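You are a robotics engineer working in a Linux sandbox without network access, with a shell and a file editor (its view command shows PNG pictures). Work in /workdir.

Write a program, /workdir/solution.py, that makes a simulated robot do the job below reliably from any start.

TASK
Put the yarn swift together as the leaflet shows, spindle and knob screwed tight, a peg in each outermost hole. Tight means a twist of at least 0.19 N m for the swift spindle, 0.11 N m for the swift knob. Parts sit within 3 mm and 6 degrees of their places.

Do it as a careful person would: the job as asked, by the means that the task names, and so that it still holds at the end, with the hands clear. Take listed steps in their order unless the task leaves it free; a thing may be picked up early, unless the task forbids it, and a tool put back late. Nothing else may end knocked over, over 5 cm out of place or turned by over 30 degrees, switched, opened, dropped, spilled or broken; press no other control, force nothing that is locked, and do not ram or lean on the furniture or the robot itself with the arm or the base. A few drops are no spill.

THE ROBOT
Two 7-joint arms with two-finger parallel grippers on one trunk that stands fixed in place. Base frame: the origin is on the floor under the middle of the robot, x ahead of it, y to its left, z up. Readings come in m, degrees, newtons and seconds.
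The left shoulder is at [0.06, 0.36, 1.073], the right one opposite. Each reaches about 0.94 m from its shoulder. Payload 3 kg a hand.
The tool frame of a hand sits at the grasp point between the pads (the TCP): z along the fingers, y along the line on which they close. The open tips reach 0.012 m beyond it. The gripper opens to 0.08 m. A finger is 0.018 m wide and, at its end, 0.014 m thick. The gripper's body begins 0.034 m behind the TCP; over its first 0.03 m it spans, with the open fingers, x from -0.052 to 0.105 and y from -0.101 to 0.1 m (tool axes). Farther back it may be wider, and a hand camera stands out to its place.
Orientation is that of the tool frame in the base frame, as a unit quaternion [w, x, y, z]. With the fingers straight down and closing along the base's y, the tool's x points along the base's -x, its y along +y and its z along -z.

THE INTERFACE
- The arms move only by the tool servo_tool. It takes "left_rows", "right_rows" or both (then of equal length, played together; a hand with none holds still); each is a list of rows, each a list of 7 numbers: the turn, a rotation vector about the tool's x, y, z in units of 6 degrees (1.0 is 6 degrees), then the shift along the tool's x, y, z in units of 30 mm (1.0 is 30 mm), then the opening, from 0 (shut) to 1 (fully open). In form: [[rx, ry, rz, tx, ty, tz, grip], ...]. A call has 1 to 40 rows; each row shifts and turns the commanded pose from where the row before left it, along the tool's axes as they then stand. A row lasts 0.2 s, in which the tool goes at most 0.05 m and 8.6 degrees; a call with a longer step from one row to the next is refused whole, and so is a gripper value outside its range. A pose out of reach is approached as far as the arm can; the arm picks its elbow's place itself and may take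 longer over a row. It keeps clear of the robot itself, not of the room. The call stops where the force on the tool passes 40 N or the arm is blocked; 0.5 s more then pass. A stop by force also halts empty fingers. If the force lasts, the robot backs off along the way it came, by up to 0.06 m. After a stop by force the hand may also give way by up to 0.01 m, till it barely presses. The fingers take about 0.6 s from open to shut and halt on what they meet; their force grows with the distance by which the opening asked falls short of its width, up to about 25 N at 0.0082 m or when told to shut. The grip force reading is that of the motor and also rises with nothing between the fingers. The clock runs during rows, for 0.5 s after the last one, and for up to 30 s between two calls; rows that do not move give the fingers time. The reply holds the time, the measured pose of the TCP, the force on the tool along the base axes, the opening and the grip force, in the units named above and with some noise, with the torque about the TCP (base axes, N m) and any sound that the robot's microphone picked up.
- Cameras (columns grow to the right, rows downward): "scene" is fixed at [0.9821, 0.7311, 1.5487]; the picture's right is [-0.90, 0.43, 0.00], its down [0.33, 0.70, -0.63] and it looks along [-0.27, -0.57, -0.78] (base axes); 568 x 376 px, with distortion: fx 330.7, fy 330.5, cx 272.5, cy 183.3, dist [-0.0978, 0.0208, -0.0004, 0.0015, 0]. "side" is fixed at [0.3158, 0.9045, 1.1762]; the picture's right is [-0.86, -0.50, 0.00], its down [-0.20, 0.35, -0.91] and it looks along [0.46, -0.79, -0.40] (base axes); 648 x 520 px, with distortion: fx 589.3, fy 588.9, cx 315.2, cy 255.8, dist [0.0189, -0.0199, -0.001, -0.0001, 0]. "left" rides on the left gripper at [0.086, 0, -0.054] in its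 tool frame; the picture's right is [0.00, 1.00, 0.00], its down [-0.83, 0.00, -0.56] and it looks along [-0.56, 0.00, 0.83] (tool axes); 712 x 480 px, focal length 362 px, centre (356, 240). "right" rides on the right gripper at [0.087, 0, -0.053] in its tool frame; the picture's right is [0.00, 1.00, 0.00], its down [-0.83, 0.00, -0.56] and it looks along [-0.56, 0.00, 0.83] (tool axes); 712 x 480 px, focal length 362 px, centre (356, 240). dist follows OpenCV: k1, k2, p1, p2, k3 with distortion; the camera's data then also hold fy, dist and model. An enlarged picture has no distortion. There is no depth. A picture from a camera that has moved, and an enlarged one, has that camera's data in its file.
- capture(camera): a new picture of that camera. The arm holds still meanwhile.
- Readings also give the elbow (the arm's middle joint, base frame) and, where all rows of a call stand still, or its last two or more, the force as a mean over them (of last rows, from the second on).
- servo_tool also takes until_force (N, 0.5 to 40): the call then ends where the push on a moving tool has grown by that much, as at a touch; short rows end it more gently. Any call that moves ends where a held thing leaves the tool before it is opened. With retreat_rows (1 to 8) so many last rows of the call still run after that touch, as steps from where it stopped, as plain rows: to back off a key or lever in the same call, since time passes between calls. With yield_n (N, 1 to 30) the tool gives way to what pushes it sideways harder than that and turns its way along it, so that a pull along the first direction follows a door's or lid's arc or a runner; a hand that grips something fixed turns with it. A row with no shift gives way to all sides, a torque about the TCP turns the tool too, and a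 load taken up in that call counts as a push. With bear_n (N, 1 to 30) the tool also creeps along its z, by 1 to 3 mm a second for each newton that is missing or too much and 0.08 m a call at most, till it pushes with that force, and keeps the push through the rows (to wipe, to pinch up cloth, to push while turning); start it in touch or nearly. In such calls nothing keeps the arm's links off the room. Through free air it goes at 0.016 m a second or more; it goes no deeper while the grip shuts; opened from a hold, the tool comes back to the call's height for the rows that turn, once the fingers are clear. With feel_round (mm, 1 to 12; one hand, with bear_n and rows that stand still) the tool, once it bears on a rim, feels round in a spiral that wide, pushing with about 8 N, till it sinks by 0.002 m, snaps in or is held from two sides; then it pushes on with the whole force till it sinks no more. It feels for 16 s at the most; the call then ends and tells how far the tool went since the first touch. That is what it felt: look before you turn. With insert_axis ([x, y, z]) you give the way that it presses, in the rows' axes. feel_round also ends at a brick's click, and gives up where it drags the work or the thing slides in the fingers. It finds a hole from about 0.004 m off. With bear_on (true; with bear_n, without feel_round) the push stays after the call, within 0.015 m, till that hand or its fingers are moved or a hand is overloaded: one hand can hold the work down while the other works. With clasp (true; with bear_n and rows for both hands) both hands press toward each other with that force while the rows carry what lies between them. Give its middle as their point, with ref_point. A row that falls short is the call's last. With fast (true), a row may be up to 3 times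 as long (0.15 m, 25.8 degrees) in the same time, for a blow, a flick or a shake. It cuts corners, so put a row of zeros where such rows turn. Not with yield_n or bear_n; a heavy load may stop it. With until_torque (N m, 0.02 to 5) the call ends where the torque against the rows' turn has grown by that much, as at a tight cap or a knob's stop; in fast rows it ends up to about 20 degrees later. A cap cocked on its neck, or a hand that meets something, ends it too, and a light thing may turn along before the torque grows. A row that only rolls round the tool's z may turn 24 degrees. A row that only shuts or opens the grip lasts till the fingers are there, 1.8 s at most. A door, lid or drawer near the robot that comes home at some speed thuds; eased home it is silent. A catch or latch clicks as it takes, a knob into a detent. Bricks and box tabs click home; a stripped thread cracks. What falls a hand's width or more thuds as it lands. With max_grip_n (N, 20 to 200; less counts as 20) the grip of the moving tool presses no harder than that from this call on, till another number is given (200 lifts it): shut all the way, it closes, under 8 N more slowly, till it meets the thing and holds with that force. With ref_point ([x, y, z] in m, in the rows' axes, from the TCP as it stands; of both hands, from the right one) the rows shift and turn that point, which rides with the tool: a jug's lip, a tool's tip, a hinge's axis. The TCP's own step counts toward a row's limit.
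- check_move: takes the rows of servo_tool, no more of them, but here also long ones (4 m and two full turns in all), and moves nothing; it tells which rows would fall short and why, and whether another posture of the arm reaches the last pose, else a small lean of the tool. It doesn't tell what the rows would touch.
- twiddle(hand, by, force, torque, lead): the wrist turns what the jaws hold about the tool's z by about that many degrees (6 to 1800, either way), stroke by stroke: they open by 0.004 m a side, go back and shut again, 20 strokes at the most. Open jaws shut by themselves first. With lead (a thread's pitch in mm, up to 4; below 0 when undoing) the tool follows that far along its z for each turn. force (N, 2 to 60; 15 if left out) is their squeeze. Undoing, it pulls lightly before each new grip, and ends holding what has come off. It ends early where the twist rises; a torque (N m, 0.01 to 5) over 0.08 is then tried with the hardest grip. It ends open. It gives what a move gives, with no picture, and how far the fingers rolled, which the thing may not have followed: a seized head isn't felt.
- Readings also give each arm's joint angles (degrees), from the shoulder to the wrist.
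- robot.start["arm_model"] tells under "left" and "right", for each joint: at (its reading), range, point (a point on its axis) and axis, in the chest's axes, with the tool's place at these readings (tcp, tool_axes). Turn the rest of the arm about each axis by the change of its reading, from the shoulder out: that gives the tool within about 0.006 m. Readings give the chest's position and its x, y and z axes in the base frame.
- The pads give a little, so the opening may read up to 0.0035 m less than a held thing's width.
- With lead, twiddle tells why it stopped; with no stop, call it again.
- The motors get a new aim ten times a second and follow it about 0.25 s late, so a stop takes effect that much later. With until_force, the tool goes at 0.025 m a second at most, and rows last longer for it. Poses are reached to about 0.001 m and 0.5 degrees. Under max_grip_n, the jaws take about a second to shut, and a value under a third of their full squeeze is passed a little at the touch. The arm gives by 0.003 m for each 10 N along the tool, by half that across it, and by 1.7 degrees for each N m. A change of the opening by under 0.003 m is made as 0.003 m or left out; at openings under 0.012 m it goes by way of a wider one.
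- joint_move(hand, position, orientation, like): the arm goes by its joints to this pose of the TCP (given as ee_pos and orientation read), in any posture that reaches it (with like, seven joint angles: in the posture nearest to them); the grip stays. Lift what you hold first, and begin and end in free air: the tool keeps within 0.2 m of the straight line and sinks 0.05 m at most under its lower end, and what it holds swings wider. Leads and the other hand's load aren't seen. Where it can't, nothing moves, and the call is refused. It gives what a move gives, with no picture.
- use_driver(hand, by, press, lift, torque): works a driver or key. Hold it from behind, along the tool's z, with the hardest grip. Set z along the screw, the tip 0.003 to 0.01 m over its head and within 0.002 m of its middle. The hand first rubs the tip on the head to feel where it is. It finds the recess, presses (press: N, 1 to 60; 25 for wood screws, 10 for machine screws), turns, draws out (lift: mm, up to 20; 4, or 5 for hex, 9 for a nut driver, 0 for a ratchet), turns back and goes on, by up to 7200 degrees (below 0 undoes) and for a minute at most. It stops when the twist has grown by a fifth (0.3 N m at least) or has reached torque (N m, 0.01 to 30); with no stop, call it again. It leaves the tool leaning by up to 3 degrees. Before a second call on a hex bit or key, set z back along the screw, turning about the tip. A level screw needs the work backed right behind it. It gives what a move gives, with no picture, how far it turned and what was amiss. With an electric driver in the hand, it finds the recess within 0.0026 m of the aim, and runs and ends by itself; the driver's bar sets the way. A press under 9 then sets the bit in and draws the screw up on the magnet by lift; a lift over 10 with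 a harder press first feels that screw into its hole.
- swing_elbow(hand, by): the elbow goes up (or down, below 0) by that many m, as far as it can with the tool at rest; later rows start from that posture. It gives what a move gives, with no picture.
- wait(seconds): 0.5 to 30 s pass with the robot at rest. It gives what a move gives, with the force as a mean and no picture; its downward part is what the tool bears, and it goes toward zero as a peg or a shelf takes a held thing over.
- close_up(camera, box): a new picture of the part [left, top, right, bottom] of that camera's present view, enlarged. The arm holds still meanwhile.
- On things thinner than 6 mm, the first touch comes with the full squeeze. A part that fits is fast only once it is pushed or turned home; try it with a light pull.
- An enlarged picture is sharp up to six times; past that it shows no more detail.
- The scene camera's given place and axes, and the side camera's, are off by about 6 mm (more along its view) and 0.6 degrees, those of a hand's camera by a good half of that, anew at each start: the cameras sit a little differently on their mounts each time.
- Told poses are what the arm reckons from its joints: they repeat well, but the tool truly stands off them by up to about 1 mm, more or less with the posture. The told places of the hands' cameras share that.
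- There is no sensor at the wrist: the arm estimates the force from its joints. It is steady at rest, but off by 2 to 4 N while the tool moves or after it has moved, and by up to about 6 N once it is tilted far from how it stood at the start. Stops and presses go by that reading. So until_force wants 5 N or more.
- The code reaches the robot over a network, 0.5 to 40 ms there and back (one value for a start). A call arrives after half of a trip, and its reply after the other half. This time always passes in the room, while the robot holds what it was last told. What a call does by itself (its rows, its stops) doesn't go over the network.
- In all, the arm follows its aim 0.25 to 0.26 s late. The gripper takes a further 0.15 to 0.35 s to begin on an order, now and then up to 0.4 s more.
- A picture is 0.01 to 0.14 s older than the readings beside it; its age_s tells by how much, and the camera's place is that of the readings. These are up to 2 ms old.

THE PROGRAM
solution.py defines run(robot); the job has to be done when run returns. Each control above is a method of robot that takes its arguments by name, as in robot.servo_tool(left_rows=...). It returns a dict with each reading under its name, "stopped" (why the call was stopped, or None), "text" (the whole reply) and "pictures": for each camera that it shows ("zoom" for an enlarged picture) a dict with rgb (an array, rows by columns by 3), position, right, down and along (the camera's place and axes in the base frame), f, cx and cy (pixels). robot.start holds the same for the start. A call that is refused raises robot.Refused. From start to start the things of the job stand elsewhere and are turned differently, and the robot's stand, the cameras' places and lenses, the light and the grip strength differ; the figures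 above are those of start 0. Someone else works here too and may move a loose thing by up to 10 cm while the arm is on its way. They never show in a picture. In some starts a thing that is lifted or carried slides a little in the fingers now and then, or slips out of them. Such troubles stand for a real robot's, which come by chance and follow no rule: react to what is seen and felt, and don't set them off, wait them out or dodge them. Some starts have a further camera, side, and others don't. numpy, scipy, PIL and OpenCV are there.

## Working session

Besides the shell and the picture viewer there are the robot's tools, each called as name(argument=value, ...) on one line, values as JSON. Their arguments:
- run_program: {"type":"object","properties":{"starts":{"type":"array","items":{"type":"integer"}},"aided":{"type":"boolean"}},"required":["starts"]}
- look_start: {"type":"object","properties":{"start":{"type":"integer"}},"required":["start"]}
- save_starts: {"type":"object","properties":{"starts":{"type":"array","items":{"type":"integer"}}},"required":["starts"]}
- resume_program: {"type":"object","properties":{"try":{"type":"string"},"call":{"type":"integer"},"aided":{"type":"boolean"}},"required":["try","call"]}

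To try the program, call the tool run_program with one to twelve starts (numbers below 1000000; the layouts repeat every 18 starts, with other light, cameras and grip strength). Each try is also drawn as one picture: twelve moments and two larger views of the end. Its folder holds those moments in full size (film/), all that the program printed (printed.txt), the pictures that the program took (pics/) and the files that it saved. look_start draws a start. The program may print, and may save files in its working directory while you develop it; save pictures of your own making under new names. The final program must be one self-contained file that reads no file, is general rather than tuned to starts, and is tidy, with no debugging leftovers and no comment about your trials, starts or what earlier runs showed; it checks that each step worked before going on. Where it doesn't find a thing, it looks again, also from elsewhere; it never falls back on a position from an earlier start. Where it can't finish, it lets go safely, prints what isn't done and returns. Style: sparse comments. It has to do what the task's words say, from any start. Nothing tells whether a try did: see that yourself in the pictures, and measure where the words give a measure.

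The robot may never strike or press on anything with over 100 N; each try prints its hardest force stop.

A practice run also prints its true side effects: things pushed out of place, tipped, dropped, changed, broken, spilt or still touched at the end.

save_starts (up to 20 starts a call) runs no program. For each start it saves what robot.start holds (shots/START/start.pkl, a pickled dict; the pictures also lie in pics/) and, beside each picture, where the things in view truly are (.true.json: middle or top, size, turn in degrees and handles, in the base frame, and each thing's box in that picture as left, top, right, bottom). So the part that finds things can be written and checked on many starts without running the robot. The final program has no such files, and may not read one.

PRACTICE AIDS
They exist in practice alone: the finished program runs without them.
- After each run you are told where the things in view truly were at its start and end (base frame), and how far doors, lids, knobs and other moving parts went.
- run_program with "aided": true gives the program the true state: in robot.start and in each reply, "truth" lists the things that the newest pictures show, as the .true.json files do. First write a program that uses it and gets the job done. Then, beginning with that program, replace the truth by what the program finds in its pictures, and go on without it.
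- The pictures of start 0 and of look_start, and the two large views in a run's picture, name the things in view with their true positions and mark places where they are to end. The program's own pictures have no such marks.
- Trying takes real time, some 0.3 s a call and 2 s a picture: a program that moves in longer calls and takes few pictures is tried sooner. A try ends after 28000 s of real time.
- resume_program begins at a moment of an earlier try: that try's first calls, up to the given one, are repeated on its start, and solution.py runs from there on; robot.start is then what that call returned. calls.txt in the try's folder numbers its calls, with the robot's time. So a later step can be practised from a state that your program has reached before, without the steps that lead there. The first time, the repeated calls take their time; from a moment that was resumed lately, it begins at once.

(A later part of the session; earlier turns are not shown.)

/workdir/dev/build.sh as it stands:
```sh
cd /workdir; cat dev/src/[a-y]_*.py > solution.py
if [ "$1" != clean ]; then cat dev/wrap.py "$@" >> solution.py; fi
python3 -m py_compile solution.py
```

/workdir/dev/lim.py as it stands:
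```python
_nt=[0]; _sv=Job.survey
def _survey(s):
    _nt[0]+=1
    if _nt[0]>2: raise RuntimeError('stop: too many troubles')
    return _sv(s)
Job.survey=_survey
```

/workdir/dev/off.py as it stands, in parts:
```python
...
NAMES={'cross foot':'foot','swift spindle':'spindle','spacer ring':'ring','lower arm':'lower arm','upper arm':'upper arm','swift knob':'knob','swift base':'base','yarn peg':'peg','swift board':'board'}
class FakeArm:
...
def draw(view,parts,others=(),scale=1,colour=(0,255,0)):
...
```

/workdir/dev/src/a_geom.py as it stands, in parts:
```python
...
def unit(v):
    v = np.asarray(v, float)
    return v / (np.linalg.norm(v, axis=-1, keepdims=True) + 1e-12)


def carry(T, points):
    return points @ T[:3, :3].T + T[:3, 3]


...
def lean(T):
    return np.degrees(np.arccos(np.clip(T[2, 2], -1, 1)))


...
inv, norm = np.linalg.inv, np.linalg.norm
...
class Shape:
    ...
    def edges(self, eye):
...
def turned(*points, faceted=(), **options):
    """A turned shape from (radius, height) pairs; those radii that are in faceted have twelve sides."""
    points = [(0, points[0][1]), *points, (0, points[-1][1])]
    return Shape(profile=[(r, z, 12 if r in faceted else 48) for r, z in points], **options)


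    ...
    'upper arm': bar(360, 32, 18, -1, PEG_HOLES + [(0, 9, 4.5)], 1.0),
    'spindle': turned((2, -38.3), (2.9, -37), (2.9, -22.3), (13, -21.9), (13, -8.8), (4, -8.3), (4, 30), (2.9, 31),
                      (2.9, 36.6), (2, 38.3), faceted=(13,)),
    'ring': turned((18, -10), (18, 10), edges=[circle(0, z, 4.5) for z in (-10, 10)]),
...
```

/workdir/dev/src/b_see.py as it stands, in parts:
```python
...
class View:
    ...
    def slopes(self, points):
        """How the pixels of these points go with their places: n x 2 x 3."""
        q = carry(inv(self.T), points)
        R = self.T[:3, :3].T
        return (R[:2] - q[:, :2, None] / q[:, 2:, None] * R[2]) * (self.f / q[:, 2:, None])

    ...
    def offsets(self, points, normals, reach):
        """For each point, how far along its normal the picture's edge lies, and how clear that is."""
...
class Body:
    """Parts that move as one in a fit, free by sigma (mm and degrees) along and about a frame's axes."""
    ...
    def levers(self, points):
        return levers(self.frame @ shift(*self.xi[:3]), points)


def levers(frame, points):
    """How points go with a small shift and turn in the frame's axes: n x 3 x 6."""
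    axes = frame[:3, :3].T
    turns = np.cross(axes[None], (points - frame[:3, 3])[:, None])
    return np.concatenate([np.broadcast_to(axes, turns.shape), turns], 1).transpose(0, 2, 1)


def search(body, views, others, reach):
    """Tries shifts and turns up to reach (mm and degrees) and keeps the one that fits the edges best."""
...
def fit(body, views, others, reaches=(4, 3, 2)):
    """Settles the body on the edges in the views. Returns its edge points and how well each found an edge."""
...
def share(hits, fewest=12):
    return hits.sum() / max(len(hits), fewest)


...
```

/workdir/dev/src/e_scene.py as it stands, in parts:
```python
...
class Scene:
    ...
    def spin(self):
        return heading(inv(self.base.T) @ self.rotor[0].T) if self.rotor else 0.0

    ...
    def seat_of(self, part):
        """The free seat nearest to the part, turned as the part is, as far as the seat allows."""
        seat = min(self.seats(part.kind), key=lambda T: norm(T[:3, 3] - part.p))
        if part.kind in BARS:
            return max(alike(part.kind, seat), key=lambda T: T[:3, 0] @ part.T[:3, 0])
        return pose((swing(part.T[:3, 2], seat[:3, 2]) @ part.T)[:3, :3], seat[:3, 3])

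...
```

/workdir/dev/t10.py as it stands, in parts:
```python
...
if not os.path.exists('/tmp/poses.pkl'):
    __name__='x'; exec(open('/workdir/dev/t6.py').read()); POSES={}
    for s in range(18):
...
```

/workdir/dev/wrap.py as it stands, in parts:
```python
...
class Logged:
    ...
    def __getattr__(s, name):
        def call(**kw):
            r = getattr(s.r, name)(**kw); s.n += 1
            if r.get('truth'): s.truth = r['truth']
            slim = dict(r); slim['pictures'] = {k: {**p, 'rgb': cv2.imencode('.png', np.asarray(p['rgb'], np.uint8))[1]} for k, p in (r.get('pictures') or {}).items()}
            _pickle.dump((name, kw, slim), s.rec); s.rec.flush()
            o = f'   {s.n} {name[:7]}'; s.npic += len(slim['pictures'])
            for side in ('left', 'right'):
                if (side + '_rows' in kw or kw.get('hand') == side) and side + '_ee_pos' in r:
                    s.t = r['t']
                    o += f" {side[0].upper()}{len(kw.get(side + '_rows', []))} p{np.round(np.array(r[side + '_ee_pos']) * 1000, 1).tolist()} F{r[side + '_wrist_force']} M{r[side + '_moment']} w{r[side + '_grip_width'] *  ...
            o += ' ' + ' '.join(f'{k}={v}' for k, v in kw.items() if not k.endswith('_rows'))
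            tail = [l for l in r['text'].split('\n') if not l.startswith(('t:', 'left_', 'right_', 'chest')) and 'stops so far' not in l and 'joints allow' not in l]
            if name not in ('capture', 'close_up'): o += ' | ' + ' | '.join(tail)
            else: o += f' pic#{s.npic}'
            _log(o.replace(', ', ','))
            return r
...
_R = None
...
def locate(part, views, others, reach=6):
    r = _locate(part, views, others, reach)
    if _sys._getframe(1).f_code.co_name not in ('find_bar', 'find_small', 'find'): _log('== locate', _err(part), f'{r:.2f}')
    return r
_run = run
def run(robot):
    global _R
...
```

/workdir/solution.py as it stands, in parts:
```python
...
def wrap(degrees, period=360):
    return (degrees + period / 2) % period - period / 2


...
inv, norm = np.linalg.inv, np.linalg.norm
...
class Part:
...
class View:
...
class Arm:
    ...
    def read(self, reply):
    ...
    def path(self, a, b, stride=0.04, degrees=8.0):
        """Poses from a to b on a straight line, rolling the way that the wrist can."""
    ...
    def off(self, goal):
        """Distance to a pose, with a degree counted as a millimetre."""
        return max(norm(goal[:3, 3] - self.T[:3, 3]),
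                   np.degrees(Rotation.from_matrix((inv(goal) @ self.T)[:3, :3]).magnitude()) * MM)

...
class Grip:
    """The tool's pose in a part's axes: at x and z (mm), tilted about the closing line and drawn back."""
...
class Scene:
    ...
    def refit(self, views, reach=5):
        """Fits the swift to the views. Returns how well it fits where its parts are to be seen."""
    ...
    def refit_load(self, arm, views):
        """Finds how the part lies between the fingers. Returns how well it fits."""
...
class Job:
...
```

```bash
cd /workdir; cat > dev/tr.sh <<'EOF'
# usage: tr.sh RUN [from-call] [to-call] [v]
awk -v a=${2:-0} -v b=${3:-99999} -v v=${4:-0} '/^   [0-9]+ /{n=$1} n>=a && n<=b { if ($0 ~ /^   [0-9]+ /) { if (v || $0 ~ /stopped|went|crack|thud|click/) print } else print }' /workdir/runs/$1/trace.txt | grep -v "^== find\|^== calibrate\|^== hindrance" | sed -E 's/ +/ /g; s/\[ /[/g; s/^== (refit_load|misfit) base\[[^]]*\] h[^ ]* l[^ ]* (err\[[^]]*\] )?spin[^ ]*/== \1/; s/ cpu[0-9.]*//; s/servo_t //; s/stopped in row ([0-9]+) \((left|right) hand\): the force on the tool changed by as much as was asked.*/FORCE@\1/' | cut -c1-${W:-170}
EOF
sh dev/tr.sh 024_start7 18 269 | grep -v "^== route"
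```

```text
>> step [18 t25.2] 
>> fetch [18 t25.2] foot[714.2 -67.9 740.5] h171.9 l0.0 err[1.2 0.1 0.5] 
== locate foot[713.7 -68.7 739.4] h172.0 l0.1 err[0.7 -0.7 -0.6] 0.92
>> mate [27 t60.0] left<foot[713.8 -67.3 793.6] h-7.7 l0.4 err[0.8 -0.3 -0.4]> 
== refit_load left<foot[756.9 167.6 787.2] h-0.3 l0.6 err[0.9 -0.4 0.2]> -> 0.8892 held[0.1 0. -0.4][0.3 -0.2 0.1]
== refit base[755.9 167.6 739.4] h90.0 l0.1 err[0.9 -0.4 -0.6] spin0.0 -> 0.9842
== refit_load left<foot[755.3 168.1 769.8] h0.2 l0.2 err[0.3 0.1 -0.2]> -> 0.8695 held[0.1 0.1 -0.4][0.3 -0.2 0. ]
== refit base[755.9 167.6 739.4] h90.2 l0.1 err[0.9 -0.4 -0.6] spin0.0 -> 0.9601
== refit_load left<foot[755.7 167.6 739.9] h0.4 l0.2 err[0.7 -0.4 -0.1]> -> 0.89 held[0.1 0. -0.4][0.3 -0.3 0. ]
== refit base[756.2 167.8 739.6] h90.2 l0.0 err[1.2 -0.2 -0.4] spin0.0 -> 0.9806
== misfit foot[755.7 167.6 739.9] h0.4 l0.2 err[0.7 -0.4 -0.1] -> (0.0004328 0.0002534 0.2208)
== refit base[756.1 167.5 739.4] h90.3 l0.4 err[1.1 -0.5 -0.6] spin0.0 -> 0.9128
== misfit foot[756.2 167.8 739.3] h0.3 l0.5 err[1.2 -0.2 -0.7] -> (0.0002562 -6.796e-05 0.7205)
== gauge left foot[756.2 167.8 739.3] h0.3 l0.5 err[1.2 -0.2 -0.7] 2 -> (0.0002562 -6.796e-05 0.7205)
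>> step [48 t78.5] 
>> fetch [48 t78.5] spindle[597.6 -137.3 739.7] h95.1 l102.1 err[2.6 -0.3 -0.3] 
== locate spindle[595.3 -137.1 737.4] h101.6 l105.5 err[0.3 -0.1 -2.6] 0.77
>> hand_over [57 t93.9] right c5.0 grip[2. 0. -15.7] t102 roll96 seat=True
== refit_load right<spindle[636.2 87.3 869.4] h-100.4 l56.6 err[0.2 0.3 -0.6]> -> 0.7754 held[-1.1 -0.2 -1.2][-5.6 3.3 -0.5]
>> mate [72 t124.1] left<spindle[636.1 88.2 868.9] h-101.1 l59.9 err[-0.9 0.2 -0.1]> 
== refit_load left<spindle[755.7 166.5 815.5] h73.8 l3.1 err[-0.3 -0.5 0.5]> -> 0.8247 held[1.7 -0. -1.3][-0.2 -3.1 5.3]
== refit base[755. 167.9 739.2] h90.3 l0.2 err[0. -0.1 -0.8] spin0.0 -> 0.9079
== refit_load left<spindle[755. 167.5 796.9] h73.5 l0.4 err[-0. -1.5 0.9]> -> 0.803 held[2. -0.1 -1.4][-0.2 -3.3 5.9]
== refit base[754.9 167.9 739.2] h90.3 l0.3 err[-0.1 -0.1 -0.8] spin0.0 -> 0.9308
== refit_load left<spindle[755.2 168.4 778.7] h73.4 l3.7 err[0.2 -0.6 1.7]> -> 0.9135 held[2.1 -0.1 -1.4][-0.4 -6.7 6. ]
== refit base[755.4 169.7 739.1] h90.2 l0.3 err[0.4 0.7 -0.9] spin0.0 -> 0.9465
== misfit spindle[755.2 168.4 778.7] h73.4 l3.7 err[0.2 -0.6 1.7] -> (0.001064 0.006297 3.411)
>> screw [88 t141.2] left<spindle[755.2 168.4 778.7] h73.4 l3.7 err[0.2 -0.6 1.7]> spindle[755.2 168.4 778.7] h73.4 l3.7 err[0.2 -0.6 1.7] 
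== refit base[755.1 169.5 739.2] h90.3 l0.4 err[0.1 0.5 -0.8] spin0.0 -> 0.9001
== misfit spindle[755.4 169.5 775.6] h152.5 l1.1 err[0.4 0.5 -1.4] -> (0.0003826 0.003143 0.7953)
== gauge left spindle[755.4 169.5 775.6] h152.5 l1.1 err[0.4 0.5 -1.4] -> (0.0003826 0.003143 0.7953)
== refit base[755.3 170. 738.9] h90.1 l0.6 err[0.3 1. -1.1] spin0.0 -> 0.925
== misfit spindle[755.3 169.5 775.4] h144.0 l0.7 err[0.3 0.5 -0.6] -> (0.0001626 0.003201 0.1403)
== gauge left spindle[755.3 169.5 775.4] h144.0 l0.7 err[0.3 0.5 -0.6] -> (0.0001626 0.003201 0.1403)
== refit base[755.1 170. 738.9] h90.1 l0.6 err[0.1 1. -1.1] spin0.0 -> 0.9289
== misfit spindle[755.1 169.8 774.4] h136.9 l0.9 err[0.1 0.8 -0.6] -> (0.0002021 0.002199 0.3722)
== gauge left spindle[755.1 169.8 774.4] h136.9 l0.9 err[0.1 0.8 -0.6] -> (0.0002021 0.002199 0.3722)
== refit base[753.6 169.7 739. ] h89.8 l0.6 err[-0.4 0.7 -1. ] spin0.0 -> 0.9236
== misfit spindle[753.9 169.7 773.8] h145.6 l0.9 err[-0.1 0.7 -0.2] -> (0.000586 0.001469 0.3703)
== gauge left spindle[753.9 169.7 773.8] h145.6 l0.9 err[-0.1 0.7 -0.2] -> (0.000586 0.001469 0.3703)
== refit base[754.2 170.6 739.4] h89.5 l0.3 err[-0.8 0.6 -0.6] spin0.0 -> 0.9073
== misfit spindle[754.1 170.1 773.7] h146.5 l0.3 err[-0.9 0.1 -0.3] -> (0.0002573 0.0009616 0.135)
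== gauge left spindle[754.1 170.1 773.7] h146.5 l0.3 err[-0.9 0.1 -0.3] -> (0.0002573 0.0009616 0.135)
== refit base[754.3 170.6 739. ] h89.4 l0.3 err[-0.7 0.6 -1. ] spin0.0 -> 0.925
== misfit spindle[754.2 170.1 772.4] h137.7 l0.3 err[-0.8 0.1 -0.6] -> (0.0003713 0.0001237 0.03879)
== gauge left spindle[754.2 170.1 772.4] h137.7 l0.3 err[-0.8 0.1 -0.6] -> (0.0003713 0.0001237 0.03879)
== refit base[753. 170.8 739. ] h89.3 l0.6 err[-1. 0.8 -1. ] spin0.0 -> 0.8525
== misfit spindle[753.6 170.1 772.5] h156.5 l0.5 err[-0.4 0.1 -0.5] -> (0.0008386 0.0001185 0.1295)
== gauge left spindle[753.6 170.1 772.5] h156.5 l0.5 err[-0.4 0.1 -0.5] -> (0.0008386 0.0001185 0.1295)
>> tighten [166 t277.4] spindle[753.6 170.1 772.5] h156.5 l0.5 err[-0.4 0.1 -0.5]
== refit base[752.7 169.9 738.9] h89.3 l0.4 err[-1.3 -0.1 -1.1] spin0.0 -> 0.6874
== misfit spindle[753.3 169.6 772.8] h156.6 l0.3 err[-0.7 -0.4 -0.2] -> (0.0009264 0.000641 0.6531)
== gauge left spindle[753.3 169.6 772.8] h156.6 l0.3 err[-0.7 -0.4 -0.2] -> (0.0009264 0.000641 0.6531)
== refit base[750.6 169.1 739.1] h89.1 l0.5 err[-1.4 0.1 -0.9] spin0.0 20 -> 0.7873
>> step [180 t297.8] 
>> fetch [180 t297.8] ring[555.7 253.2 738.9] h180.0 l29.8 err[0.7 0.2 1.9] 
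== locate ring[555. 252.5 737.4] h-179.9 l29.2 err[-0. -0.5 0.4] 0.92
>> mate [188 t310.1] left<ring[554.6 251.7 792.6] h-0.1 l29.4 err[0.6 -0.3 0.6]> 
== refit_load left<ring[750.9 169.4 845.6] h60.1 l0.7 err[-0.1 0.4 -0.4]> -> 0.8773 held[0.3 -0.1 0. ][-0.4 0.3 -0.2]
== refit base[751.9 169.3 738.8] h89.3 l0.1 err[-0.1 0.3 -1.2] spin0.0 -> 0.7486
== refit_load left<ring[751.7 169.8 828.8] h60.1 l0.2 err[-0.3 -0.2 -0.2]> -> 0.8522 held[0.3 -0.1 0. ][-0.4 0.3 -0.3]
== refit base[751.9 169.3 739.1] h89.3 l0.1 err[-0.1 0.3 -0.9] spin0.0 -> 0.7317
== refit_load left<ring[752.2 169.3 775.2] h60.2 l0.4 err[0.2 -0.7 0.2]> -> 0.834 held[0.4 -0.1 0. ][-0.3 0.3 -0.3]
== refit base[750.8 169. 739.4] h89.2 l0.4 err[-1.2 0. -0.6] spin0.0 -> 0.6988
== misfit ring[752.2 169.3 775.2] h60.2 l0.4 err[0.2 -0.7 0.2] -> (0.001656 0.000867 0.6469)
== refit base[751.2 169.3 738.8] h89.2 l0.3 err[-0.8 0.3 -1.2] spin0.0 -> 0.6686
== misfit ring[751.5 169.3 774.9] h60.3 l0.2 err[-0.5 -0.7 -0.1] -> (0.0005405 0.00106 0.3422)
== gauge left ring[751.5 169.3 774.9] h60.3 l0.2 err[-0.5 -0.7 -0.1] 2 -> (0.0005405 0.00106 0.3422)
>> step [209 t332.0] 
>> fetch [209 t332.0] lower arm[756.1 417.9 738.8] h0.0 l0.0 err[1.1 -0.1 0.8] 
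== locate lower arm[755.7 417.4 737.9] h0.1 l0.0 err[0.7 -0.6 -0.1] 0.81
>> mate [217 t343.8] left<lower arm[755.5 416.8 791.8] h0.3 l0.1 err[0.5 -0.2 -0.2]> 
== refit_load left<lower arm[751.7 169. 845.5] h-91.1 l0.2 err[-0.3 -1. -0.5]> -> 0.7377 held[-0.8 -0.1 0.1][0.1 -0.1 0.2]
== refit base[752.7 168.1 739.2] h89.3 l0.2 err[0.7 -0.9 -0.8] spin0.0 -> 0.9366
== refit_load left<lower arm[752.8 167.6 827.7] h-90.6 l0.4 err[-0.2 -0.4 -0.3]> -> 0.7833 held[-0.7 -0.1 0.1][0.1 -0.2 0.2]
== refit base[753. 168. 739.1] h89.2 l0.2 err[1. -1. -0.9] spin0.0 -> 0.9356
 230 L20 p[753.1,132.6,817.8] F[0.3,0.6,1.3] M[-0.07,0.25,0.19] w31.7/30.9 q[23,51,-6,80,6,50,-75] t356.4 until_force=6 | FORCE@8
 231 L2 p[752.8,132.3,798.7] F[1.7,0.0,0.7] M[0.1,0.34,0.18] w31.7/31.2 q[23,52,-6,80,6,48,-74] t360.0 bear_n=8 feel_round=2 | the left tool went since the first touch: [
== refit_load left<lower arm[752.8 167.7 793.8] h-90.4 l0.9 err[-0.2 -0.3 -0.2]> -> 0.7482 held[-0.7 -0.1 0.1][0.2 0.6 -0.1]
== refit base[752.3 167.7 738.7] h89.2 l0.1 err[0.3 -1.3 -1.3] spin0.0 -> 0.8597
== misfit lower arm[752.8 167.7 793.8] h-90.4 l0.9 err[-0.2 -0.3 -0.2] -> (0.0004835 0.001156 0.8684)
== refit base[752.5 167.7 738.7] h89.3 l0.1 err[0.5 -1.3 -1.3] spin0.0 -> 0.8765
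== misfit lower arm[753. 167.9 793.5] h-90.3 l0.2 err[-0. -1.1 -0.5] -> (0.0005188 0.0007996 0.4181)
== gauge left lower arm[753. 167.9 793.5] h-90.3 l0.2 err[-0. -1.1 -0.5] 2 -> (0.0005188 0.0007996 0.4181)
>> step [240 t365.9] 
>> fetch [240 t365.9] upper arm[756. 493. 738.7] h0.0 l0.0 err[1. -0. 0.7] 
== locate upper arm[755.7 492.5 737.9] h0.1 l0.0 err[0.7 -0.5 -0.1] 0.15
!! fetch: the upper arm is not where it was
!! step: the upper arm is not where it was
>> let_go [243 t371.0] 
>> survey [245 t374.0] 
== refit base[753.2 169.3 740.7] h88.8 l0.4 err[1.2 0.3 0.7] spin-179.2 12 -> 0.8729
>> step [262 t398.6] 
>> fetch [262 t398.6] upper arm[756.3 493.2 738.8] h0.0 l0.1 err[1.3 0.2 0.8] 
== locate upper arm[755.5 492.6 737.9] h0.0 l0.0 err[0.5 -0.4 -0.1] 0.15
!! fetch: the upper arm is not where it was
!! step: the upper arm is not where it was
>> let_go [267 t408.9] 
Traceback (most recent call last):
 File "solution.py", line 1540, in run
 try: _run(_R)
 ~~~~^^^^
 File "solution.py", line 1455, in run
 job.survey()
 ~~~~~~~~~~^^
 File "solution.py", line 1547, in _survey
 if _nt[0]>2: raise RuntimeError('stop: too many troubles')
 ^^^^^^^^^^^^^^^^^^^^^^^^^^^^^^^^^^^^^^^^^^^^^
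RuntimeError: stop: too many troubles
```

```bash
cd /workdir; ls runs/024_start0 | head -20; python3 - <<'EOF'
p='dev/wrap.py'; s=open(p).read()
s=s.replace("_run = run\n",'''_S = open('snaps.pkl', 'wb'); _J = []
_vinit = View.__init__
def _vi(s, picture, arm):
    _vinit(s, picture, arm); s.no = _R.n
View.__init__ = _vi
_jinit = Job.__init__
def _ji(s, robot):
    _J.append(s); _jinit(s, robot)
Job.__init__ = _ji
def _snap(name, views, part=None, arm=None):
    sc = _J[0].scene; allp = [sc.board, sc.rack, *sc.stand, *sc.rotor, *sc.loose]
    _pickle.dump(dict(name=name, n=_R.n, truth=_R.truth, views=[(v.no, v.arm.side, v.arm.lens, v.arm.white, v.arm.mount, v.opening, v.fix) for v in views],
        parts=[(p.kind, p.T) for p in allp], ns=len(sc.stand), nr=len(sc.rotor), part=allp.index(part) if part in allp else None,
        arm=arm and (arm.side, arm.T, arm.held, arm.grasp and dict(arm.grasp.__dict__))), _S); _S.flush()
def _snapper(owner, name, pick):
    f = getattr(owner, name) if owner else globals()[name]
    def g(*a, **k):
        if _sys._getframe(1).f_code.co_name not in ('find_bar', 'find_small', 'find'): _snap(name, *pick(*a))
        return f(*a, **k)
    if owner: setattr(owner, name, g)
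    else: globals()[name] = g
_snapper(Scene, 'refit_load', lambda s, a, v, *r: (v, a.load, a))
_snapper(Scene, 'refit', lambda s, v, *r: (v,))
_snapper(Scene, 'take_in', lambda s, v, *r: (v,))
_snapper(None, 'locate', lambda p, v, *r: (v, p))
_run = run
''').replace("_sys._getframe(1).f_code.co_name not in ('find_bar', 'find_small', 'find'): _log","_sys._getframe(2).f_code.co_name not in ('find_bar', 'find_small', 'find'): _log")
open(p,'w').write(s)
EOF
cat > dev/replay.py <<'EOF'
import sys,os,pickle,cv2
run_dir=os.path.abspath(sys.argv[1]); src=open('/workdir/solution.py').read()
f=open(run_dir+'/replies.pkl','rb'); start=pickle.load(f); os.makedirs('/tmp/rp'+sys.argv[1].replace('/','_'),exist_ok=True); os.chdir('/tmp/rp'+sys.argv[1].replace('/','_'))
class R:
    Refused=KeyError; start=start
    def __getattr__(s,name):
        def call(**kw):
            n,k,r=pickle.load(f); assert n==name,(n,name)
            r['pictures']={c:{**p,'rgb':cv2.imdecode(p['rgb'],1)} for c,p in r['pictures'].items()}; return r
        return call
G={'__name__':'sol'}; exec(compile(src,'solution.py','exec'),G); G['run'](R())
os.system(f'cp snaps.pkl {run_dir}/')
EOF
sh dev/build.sh dev/lim.py; (python3 dev/replay.py runs/024_start0 | tail -1 & python3 dev/replay.py runs/024_start7 | tail -1; wait; python3 dev/replay.py runs/024_start16 | tail -1)
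cat >> dev/off.py <<'EOF'

def load_all(path):
    out=[]; f=open(path,'rb')
    while True:
        try: out.append(pickle.load(f))
        except EOFError: return out
_RUNS={}
def snaps(run):
    if run not in _RUNS: _RUNS[run]=(load_all(f'/workdir/runs/{run}/replies.pkl'),load_all(f'/workdir/runs/{run}/snaps.pkl'))
    return _RUNS[run][1]
class Snap:
    def __init__(s,run,d):
        s.d=d; s.n=d['n']; s.name=d['name']; arms={k:FakeArm(k) for k in('left','right')}; s.views=[]
        for no,side,lens,white,mnt,opening,fix in d['views']:
            a=arms[side]; a.lens,a.white,a.mount,a.opening=lens,white,mnt,opening
            pic=dict(list(_RUNS[run][0][no][2]['pictures'].values())[0]); pic['rgb']=cv2.imdecode(pic['rgb'],1)
            s.views.append(View(pic,a)); s.views[-1].fix=fix
        s.scene=sc=Scene(tuple(arms.values())); P=[Part(k,T) for k,T in d['parts']]
        sc.board,sc.rack,sc.base=P[:3]; sc.stand=P[2:2+d['ns']]; sc.rotor=P[2+d['ns']:2+d['ns']+d['nr']]; sc.loose=P[2+d['ns']+d['nr']:]
        s.part=P[d['part']] if d['part'] is not None else None
        if d['arm']:
            side,T,held,g=d['arm']; s.arm=a=arms[side]; a.T,a.held,a.load=T,held,s.part; a.grasp=Grip(1,0,0,0); a.grasp.__dict__.update(g)
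    def err(s,part):
        c=[np.array(t['centre']) for t in s.d['truth'] if NAMES.get(t['name'],t['name'])==part.kind]
        return (part.p-min(c,key=lambda q:norm(q-part.p)))*1000 if c else np.full(3,np.nan)
def snap(run,n,name): return Snap(run,[d for d in snaps(run) if d['n']==n and d['name']==name][0])
EOF
cat > dev/t15.py <<'EOF'
exec(open('/workdir/dev/off.py').read())
s=snap(sys.argv[1],int(sys.argv[2]),'refit_load'); print(s.scene.refit_load(s.arm,s.views),s.scene.refit(s.views))
s.part.T=s.views[0].tool@s.arm.held
cv2.imwrite('view/s.png',draw(s.views[-1],[s.part]+s.scene.stand+s.scene.rotor,s.scene.parts(),2))
EOF
python3 dev/t15.py 024_start0 80
```

```text
calls.txt
film
film.png
pics
printed.txt
replies.pkl
solution.py
trace.txt
calls 166 pics 40 sim 395.2 real 34 cpu 32
calls 269 pics 63 sim 411.9 real 50 cpu 47
calls 160 pics 34 sim 349.4 real 31 cpu 36
0.8080608 0.92406833
```

View /workdir/view/s.png

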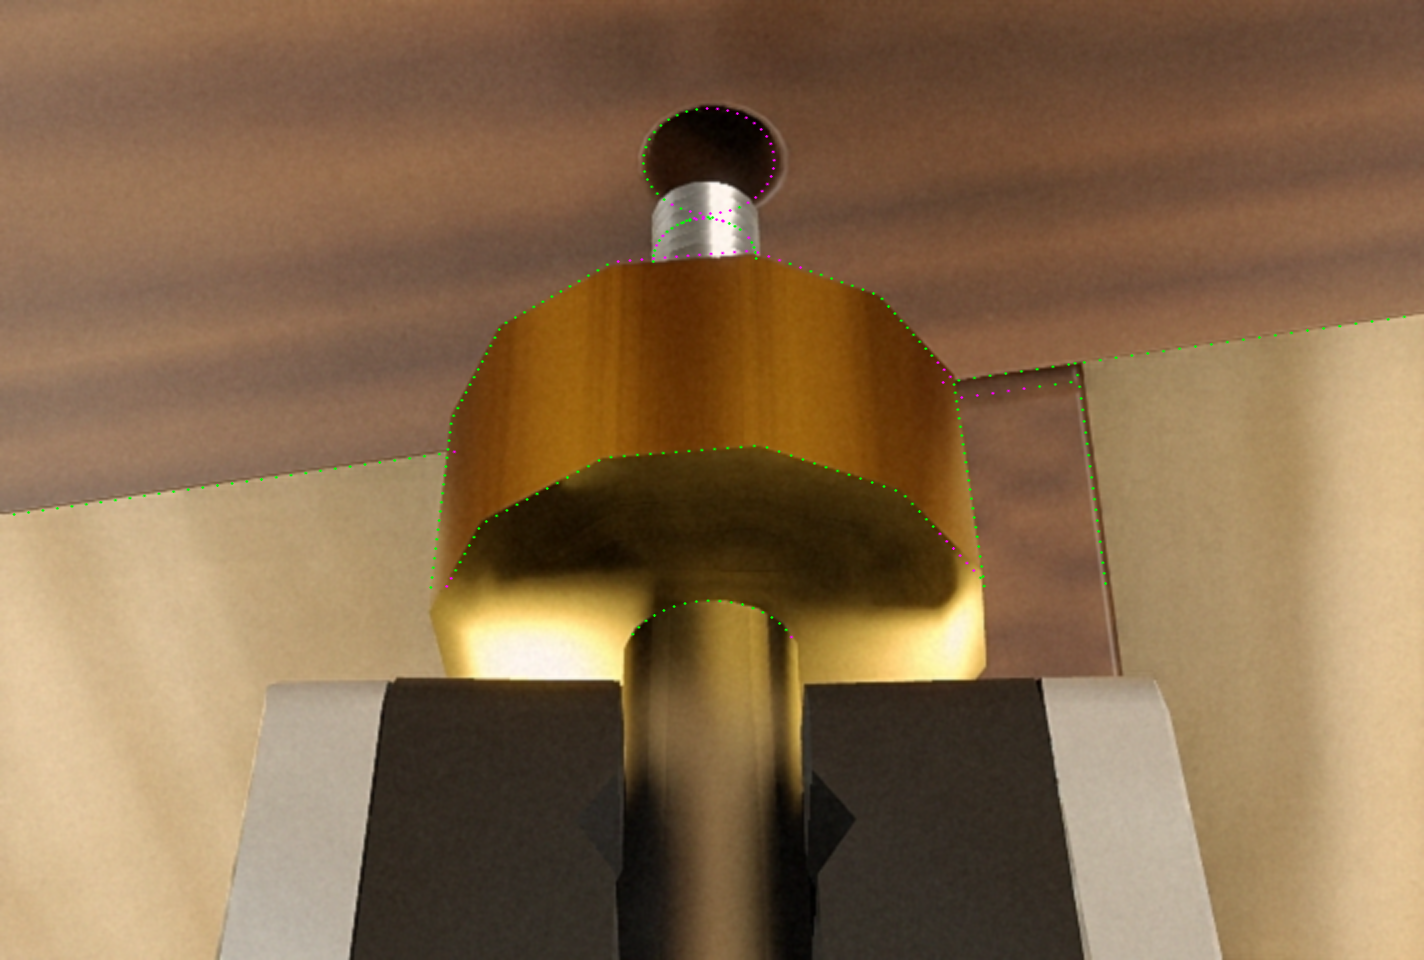

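```bash
cd /workdir; cat > dev/t16.py <<'EOF'
exec(open('/workdir/dev/off.py').read())
ims=[]
for a in sys.argv[1:]:
    run,n,name=a.split(':'); s=snap(run,int(n),name)
    if name=='refit_load':
        print(s.scene.refit_load(s.arm,s.views)); s.part.T=s.views[0].tool@s.arm.held; ps=[s.part]
    elif name=='locate': print(locate(s.part,s.views,s.scene.parts())); ps=[s.part]
    else: print(s.scene.refit(s.views)); ps=s.scene.stand+s.scene.rotor
    ims.append(draw(s.views[-1],ps,s.scene.parts(),1))
while len(ims)%2: ims.append(ims[0]*0)
cv2.imwrite('view/s.png',np.vstack([np.hstack([i[:470,:700] for i in ims[k:k+2]]) for k in range(0,len(ims),2)]))
EOF
python3 -c "
exec(open('dev/off.py').read())
for r in ('024_start0','024_start7','024_start16'): print(r,' '.join(f\"{d['n']}{d['name'][-1]}\" for d in snaps(r)))"
python3 dev/t16.py 024_start0:61:refit_load 024_start7:61:refit_load 024_start0:52:locate 024_start7:143:refit
```

```text
024_start0 18n 22e 31d 31t 36d 36t 43d 43t 48t 52e 61d 75d 75t 80d 80t 91d 91t 95d 95t 100d 100t 111d 111t 115d 115t 120d 120t 132d 132t 136d 136t 141d 141t 153d
024_start7 18n 22e 31d 31t 36d 36t 43d 43t 48t 52e 61d 76d 76t 81d 81t 88d 88t 96t 108t 117t 129t 141t 153t 165t 170t 180t 183e 192d 192t 197d 197t 204d 204t 209t 212e 221d 221t 226d 226t 235d 235t 240t 243e 262n 262t 267e
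024_start16 18n 22e 30d 38e 47d 47t 52d 52t 59d 59t 64t 68e 77d 77t 82d 82t 94d 94t 98d 98t 103d 103t 115d 115t 119d 119t 124d 124t 136d 136t
0.7522194
0.775411
0.6687469Traceback (most recent call last):
  File "/workdir/dev/t16.py", line 4, in <module>
    run,n,name=a.split(':'); s=snap(run,int(n),name)
                               ~~~~^^^^^^^^^^^^^^^^^
  File "<string>", line 63, in snap
IndexError: list index out of range
```

```bash
cd /workdir; python3 dev/t16.py 024_start0:61:refit_load 024_start7:61:refit_load 024_start0:52:locate 024_start7:165:refit
```

```text
0.7522194
0.775411
0.6687469
0.852505
```

View /workdir/view/s.png

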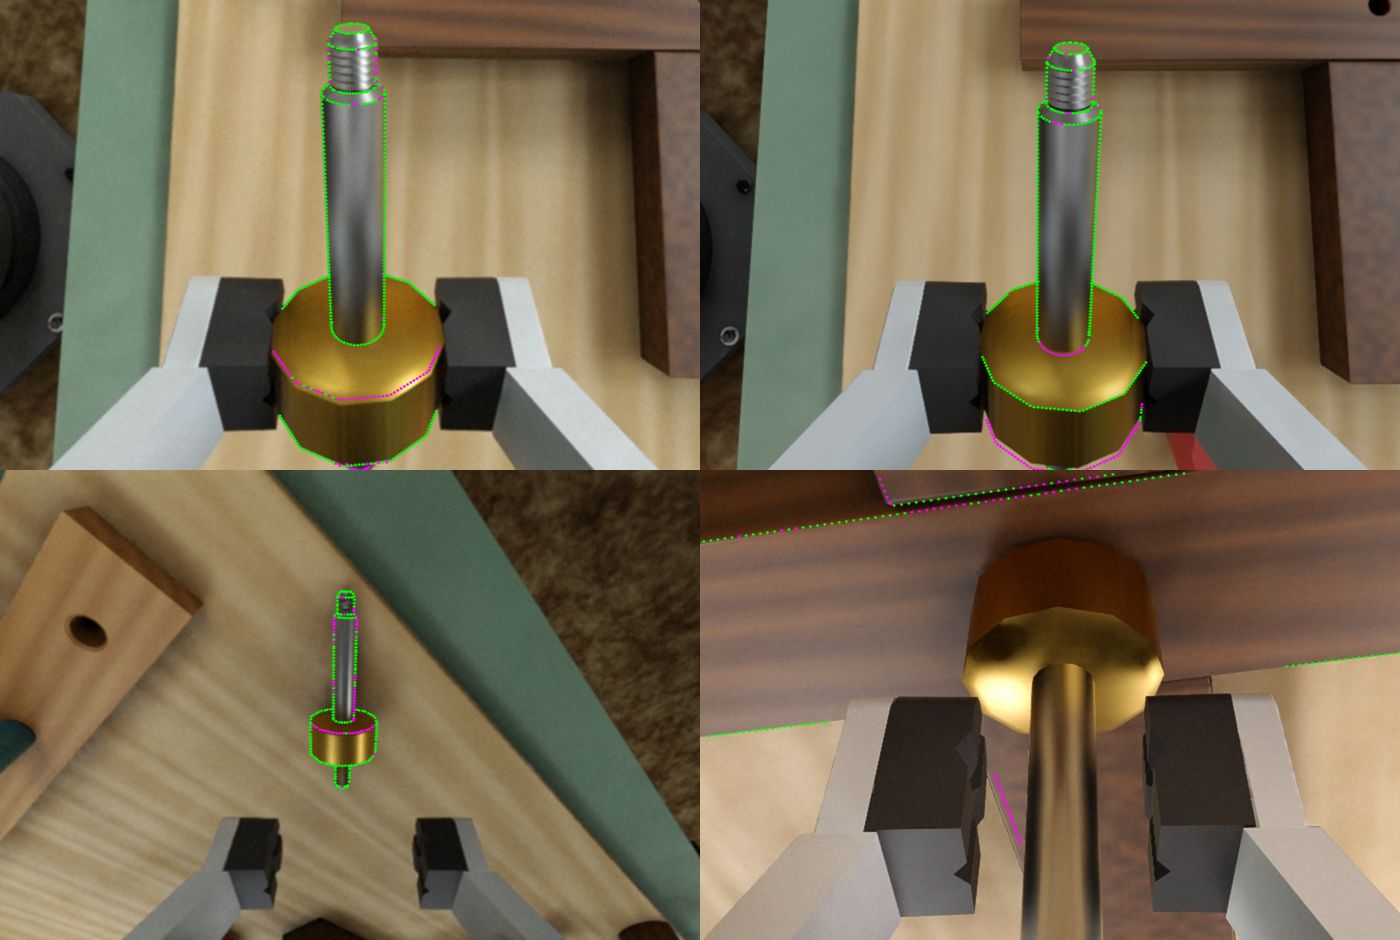

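```bash
cd /workdir; cat > dev/calib.py <<'EOF'
exec(open('/workdir/dev/off.py').read())
def calib(kind,make,theta,cases,prior,iters=8,zsig=None):
    """cases: list of (part, views, others)"""
    theta=np.array(theta,float); th0=theta.copy(); prior=np.array(prior,float)
    for it in range(iters):
        sh=make(theta); H=np.diag(prior**-2.); g=-(theta-th0)*prior**-2.; sc=[]
        prof=sh.profile[:,:2]; dprof=[(make(theta+0.01*e).profile[:,:2]-prof)/0.01 for e in np.eye(len(theta))]
        for part,views,others in cases:
            part.shape=sh; reach=(8,6,5,4,3,3,3,3,3,3,3,3)[it]
            body=Body([part],(3,3,3,5,5,10)); hits=fit(body,views,others,(reach,reach))[1]; sc.append(share(hits)); body=Body([part],(3,3,3,5,5,10))
            A=[];B=[];G=[];W=[]
            for v in views:
                P,n=v.edges([part],others)
                if not len(P): continue
                gap,cl=v.offsets(P,n,reach); S=(n[:,None]@v.slopes(P))[:,0]
                q=carry(inv(part.T),P); rz=np.column_stack([norm(q[:,:2],axis=1),q[:,2]])
                a,b=prof[:-1],prof[1:]; t=np.clip(((rz[:,None]-a)*(b-a)).sum(-1)/(((b-a)**2).sum(-1)+1e-12),0,1)
                d=np.abs(rz[:,None]-a-t[...,None]*(b-a)); k=norm(d*[0.2,1],axis=-1).argmin(1); t=t[np.arange(len(k)),k][:,None]
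                rad=unit(q*[1,1,0]); Jt=[]
                for dp in dprof:
                    m=dp[k]*(1-t)+dp[k+1]*t; Jt.append((S*((rad*m[:,:1]+Z*m[:,1:])@part.T[:3,:3].T)).sum(1))
                A.append((S[:,None]@body.levers(P))[:,0]); B.append(np.array(Jt).T); G.append(gap); W.append(cl/(1+(gap/(reach/2))**2)**2)
            if not A: continue
            A,B,G,W=(np.concatenate(x) for x in(A,B,G,W)); Hp=(A.T*W)@A+np.diag(body.sigma**-2.); C=(B.T*W)@A
            H+=(B.T*W)@B-C@np.linalg.solve(Hp,C.T); g+=B.T@(W*G)-C@np.linalg.solve(Hp,A.T@(W*G))
        theta+=np.linalg.solve(H,g); print(it,theta.round(2),'%.3f'%np.mean(sc))
    print('sd',np.sqrt(np.diag(inv(H))).round(2)); return theta
EOF
cat > dev/t17.py <<'EOF'
exec(open('/workdir/dev/calib.py').read())
cases=[];S=[]
for run,ns in (('024_start0',(61,75,80,95,100)),('024_start7',(61,76,81)),('024_start16',(77,82,98,103))):
    for n in ns:
        s=snap(run,n,'refit_load'); s.scene.refit_load(s.arm,s.views); s.part.T=s.views[0].tool@s.arm.held; cases.append((s.part,s.views,s.scene.parts())); S.append(s)
for run,n in (('024_start0',52),('024_start7',52),('024_start16',68)):
    s=snap(run,n,'locate'); locate(s.part,s.views,s.scene.parts()); cases.append((s.part,s.views,s.scene.parts())); S.append(s)
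for n in (153,165,170):
    s=snap('024_start7',n,'refit'); s.scene.refit(s.views); p=s.part=s.scene.loose[0]; p.T=s.scene.seat_of(p); search(Body([p],(9,)*6,p.T),s.views,s.scene.parts(),(1,1,1,0,0,15)); cases.append((p,s.views,s.scene.parts())); S.append(s)
def make(t):
    z0,c0,r0,z1,z2,z2b,r1,z3,c3,r2,c4,z4,re=t
    return turned((re,z0),(r0,z0+c0),(r0,z1-0.01),(13,z1),(13,z2),(r1,z2+z2b),(r1,z3),(r2,z3+c3),(r2,z4-c4),(re,z4),faceted=(13,))
th=calib('spindle',make,[-38.3,1.3,2.9,-21,-9,0.1,4,30,1,2.9,1.7,38.3,2],cases,[3,.3,1,3,3,1,1,3,.5,1,1,0.001,1],10)
for s in S:
    o=f'{s.n} {s.name} err{s.err(s.part).round(1)} lean{lean(s.part.T):.1f}'
    if s.name=='refit_load':
        D=inv(s.views[0].tool)@s.part.T@s.arm.grasp.T; o+=f' held{(D[:3,3]*1000).round(1)} {Rotation.from_matrix(D[:3,:3]).as_rotvec(degrees=True).round(1)}'
    print(o)
ims=[draw(s.views[-1],[s.part],s.scene.parts())[:470,:700] for s in (S[0],S[2],S[-1],S[-2])]
cv2.imwrite('view/s.png',np.vstack([np.hstack(ims[:2]),np.hstack(ims[2:])]))
EOF
python3 dev/t17.py
```

```text
0 [-38.33   1.28   2.98 -20.71  -8.77   0.35   3.94  30.21   1.06   2.93   1.58  38.3    1.98] 0.790
1 [-38.39   1.22   3.01 -20.75  -8.8    0.56   3.94  30.22   1.08   2.95   1.57  38.3    1.98] 0.852
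2 [-38.5    1.18   3.01 -20.85  -8.87   0.87   3.94  30.23   1.07   2.97   1.56  38.3    1.98] 0.868
3 [-38.45   1.09   3.01 -20.88  -8.89   0.97   3.95  30.23   1.06   2.98   1.56  38.3    1.98] 0.904
4 [-38.46   1.1    3.01 -20.88  -8.89   0.98   3.95  30.23   1.06   2.99   1.56  38.3    1.98] 0.908
5 [-38.45   1.1    3.01 -20.87  -8.89   0.98   3.95  30.23   1.06   2.99   1.56  38.3    1.98] 0.907
6 [-38.46   1.1    3.01 -20.87  -8.89   0.98   3.95  30.23   1.06   2.99   1.56  38.3    1.98] 0.907
7 [-38.46   1.1    3.01 -20.87  -8.89   0.98   3.95  30.23   1.06   2.99   1.55  38.3    1.98] 0.906
8 [-38.46   1.1    3.01 -20.87  -8.89   0.98   3.95  30.23   1.06   2.99   1.55  38.3    1.98] 0.908
9 [-38.46   1.1    3.01 -20.87  -8.89   0.98   3.95  30.23   1.06   2.99   1.55  38.3    1.98] 0.908
sd [0.22 0.2  0.01 0.06 0.05 0.02 0.   0.03 0.03 0.01 0.03 0.   0.01]
61 refit_load err[ 0.5 -0.3  0.9] lean57.4 held[ 0.5  0.3 -1.5] [6.2 2.6 1. ]
75 refit_load err[ 0.6  0.2 -0. ] lean0.6 held[-0.6 -0.  -0.6] [-0.1  0.7 -6.2]
80 refit_load err[ 0.3 -0.4  0.2] lean3.4 held[-0.6 -0.  -0.6] [-0.1  0.8 -6.2]
95 refit_load err[-0.1  0.1 -0.6] lean0.2 held[-0.2  0.1 -1.6] [ 0.  -2.9 -5.9]
100 refit_load err[ 0.4 -0.4  0.2] lean3.4 held[-0.2 -0.  -1.5] [ 0.1 -2.8 -5.9]
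61 refit_load err[ 0.9 -0.2 -0.3] lean56.3 held[-1.1 -0.3 -1.1] [-6.2  3.7 -0.6]
76 refit_load err[-0.6 -0.2 -0.1] lean0.6 held[ 0.3 -0.1 -0.4] [0.  0.5 6.2]
81 refit_load err[-0.5 -1.  -0.2] lean3.4 held[ 0.3 -0.1 -0.4] [0.  0.5 6.1]
77 refit_load err[-1.   0.9 -1.2] lean0.3 held[ 1.3  0.  -0.2] [ 0.1  0.2 14.7]
82 refit_load err[-0.3  1.5 -0.6] lean3.3 held[ 1.2  0.  -0.2] [ 0.1  0.2 14.7]
98 refit_load err[-0.7  1.1 -0.5] lean0.2 held[ 1.4  0.1 -1.1] [-0.4 -3.6 11.4]
103 refit_load err[-0.9  0.9 -0.6] lean3.4 held[ 1.6  0.1 -1.2] [-0.4 -3.5 11.6]
52 locate err[ 1.4 -0.3 -0.4] lean102.2
52 locate err[ 0.4 -0.7 -0.8] lean102.6
68 locate err[-1.4 -0.1 -0.9] lean0.3
153 refit err[-0.8 -0.2 -0.3] lean0.1
165 refit err[-0.4 -0.2 -0.2] lean0.2
170 refit err[-0.6 -0.5  0.2] lean0.3
```

View /workdir/view/s.png

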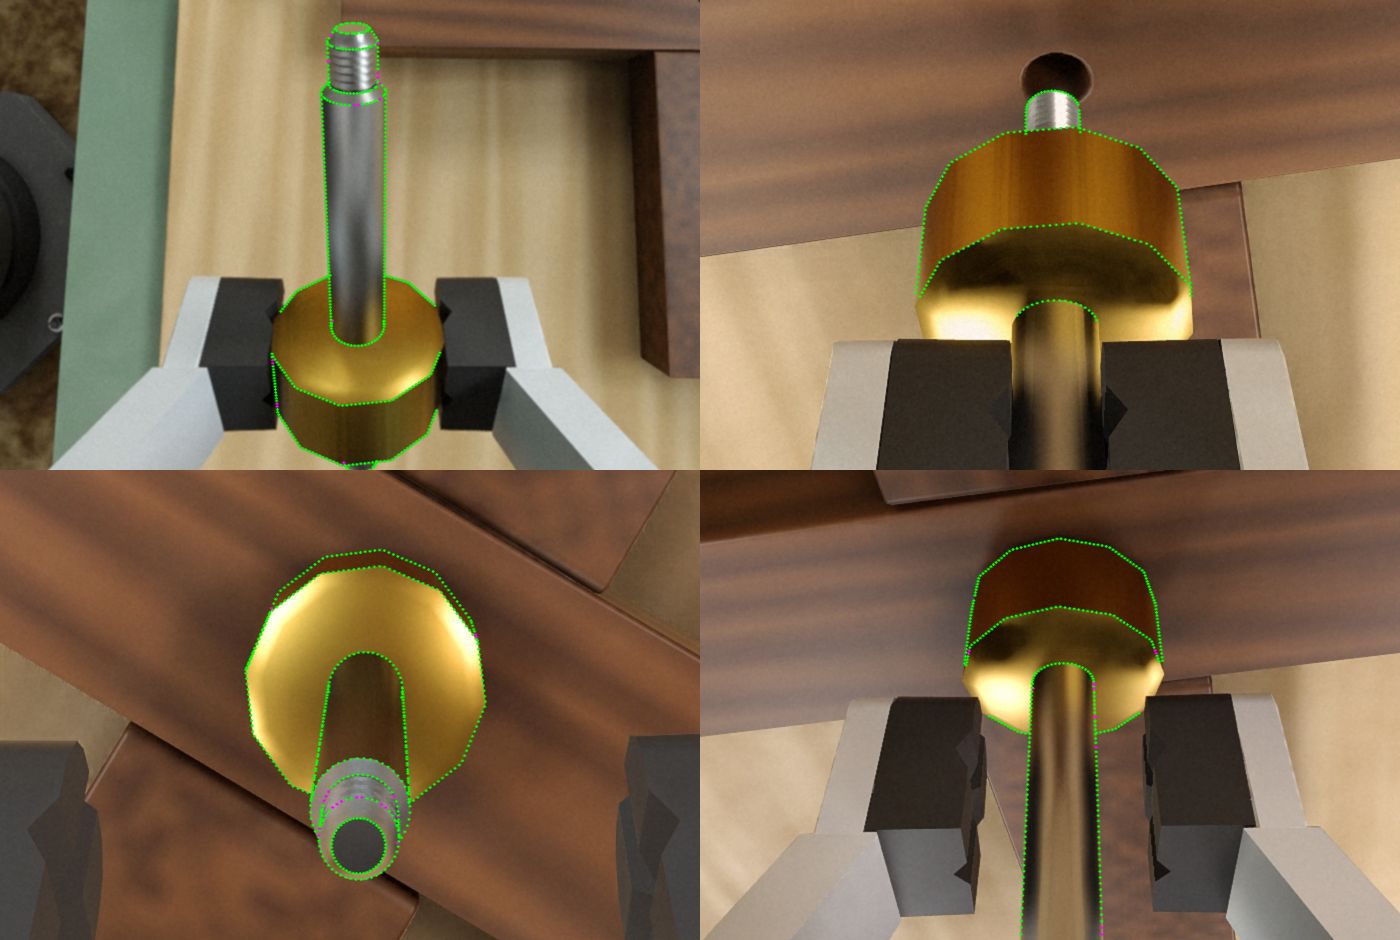

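```bash
cd /workdir; python3 - <<'EOF'
p='dev/src/a_geom.py'; s=open(p).read()
s=s.replace('''    'spindle': turned((2, -38.3), (2.9, -37), (2.9, -22.3), (13, -21.9), (13, -8.8), (4, -8.3), (4, 30), (2.9, 31),
                      (2.9, 36.6), (2, 38.3), faceted=(13,)),''','''    'spindle': turned((2, -38.4), (3, -37.3), (3, -21.9), (13, -20.9), (13, -8.9), (3.95, -7.9), (3.95, 30.2), (3, 31.3),
                      (3, 36.75), (2, 38.3), faceted=(13,)),''')
s=s.replace("-15.3","-14.9")
open(p,'w').write(s)
for p in('dev/src/d_plan.py','dev/src/e_scene.py'):
    s=open(p).read(); s=s.replace("-15.3","-14.9").replace("0.0333","0.0329"); open(p,'w').write(s)
EOF
cat > dev/t18.py <<'EOF'
exec(open('/workdir/dev/off.py').read())
ims=[]
for run,n,box in (('024_start7',36,(150,20,500,255)),('024_start0',36,(300,100,650,335)),('024_start7',226,(200,100,550,335)),('024_start7',240,(150,100,500,335))):
    s=snap(run,n,'refit'); im=np.clip(s.views[-1].rgb[...,::-1]*1.4,0,255).astype(np.uint8); ims.append(im[:470,:700])
cv2.imwrite('view/s.png',np.vstack([np.hstack(ims[:2]),np.hstack(ims[2:])]))
EOF
python3 dev/t18.py
```

```text
(no output)
```

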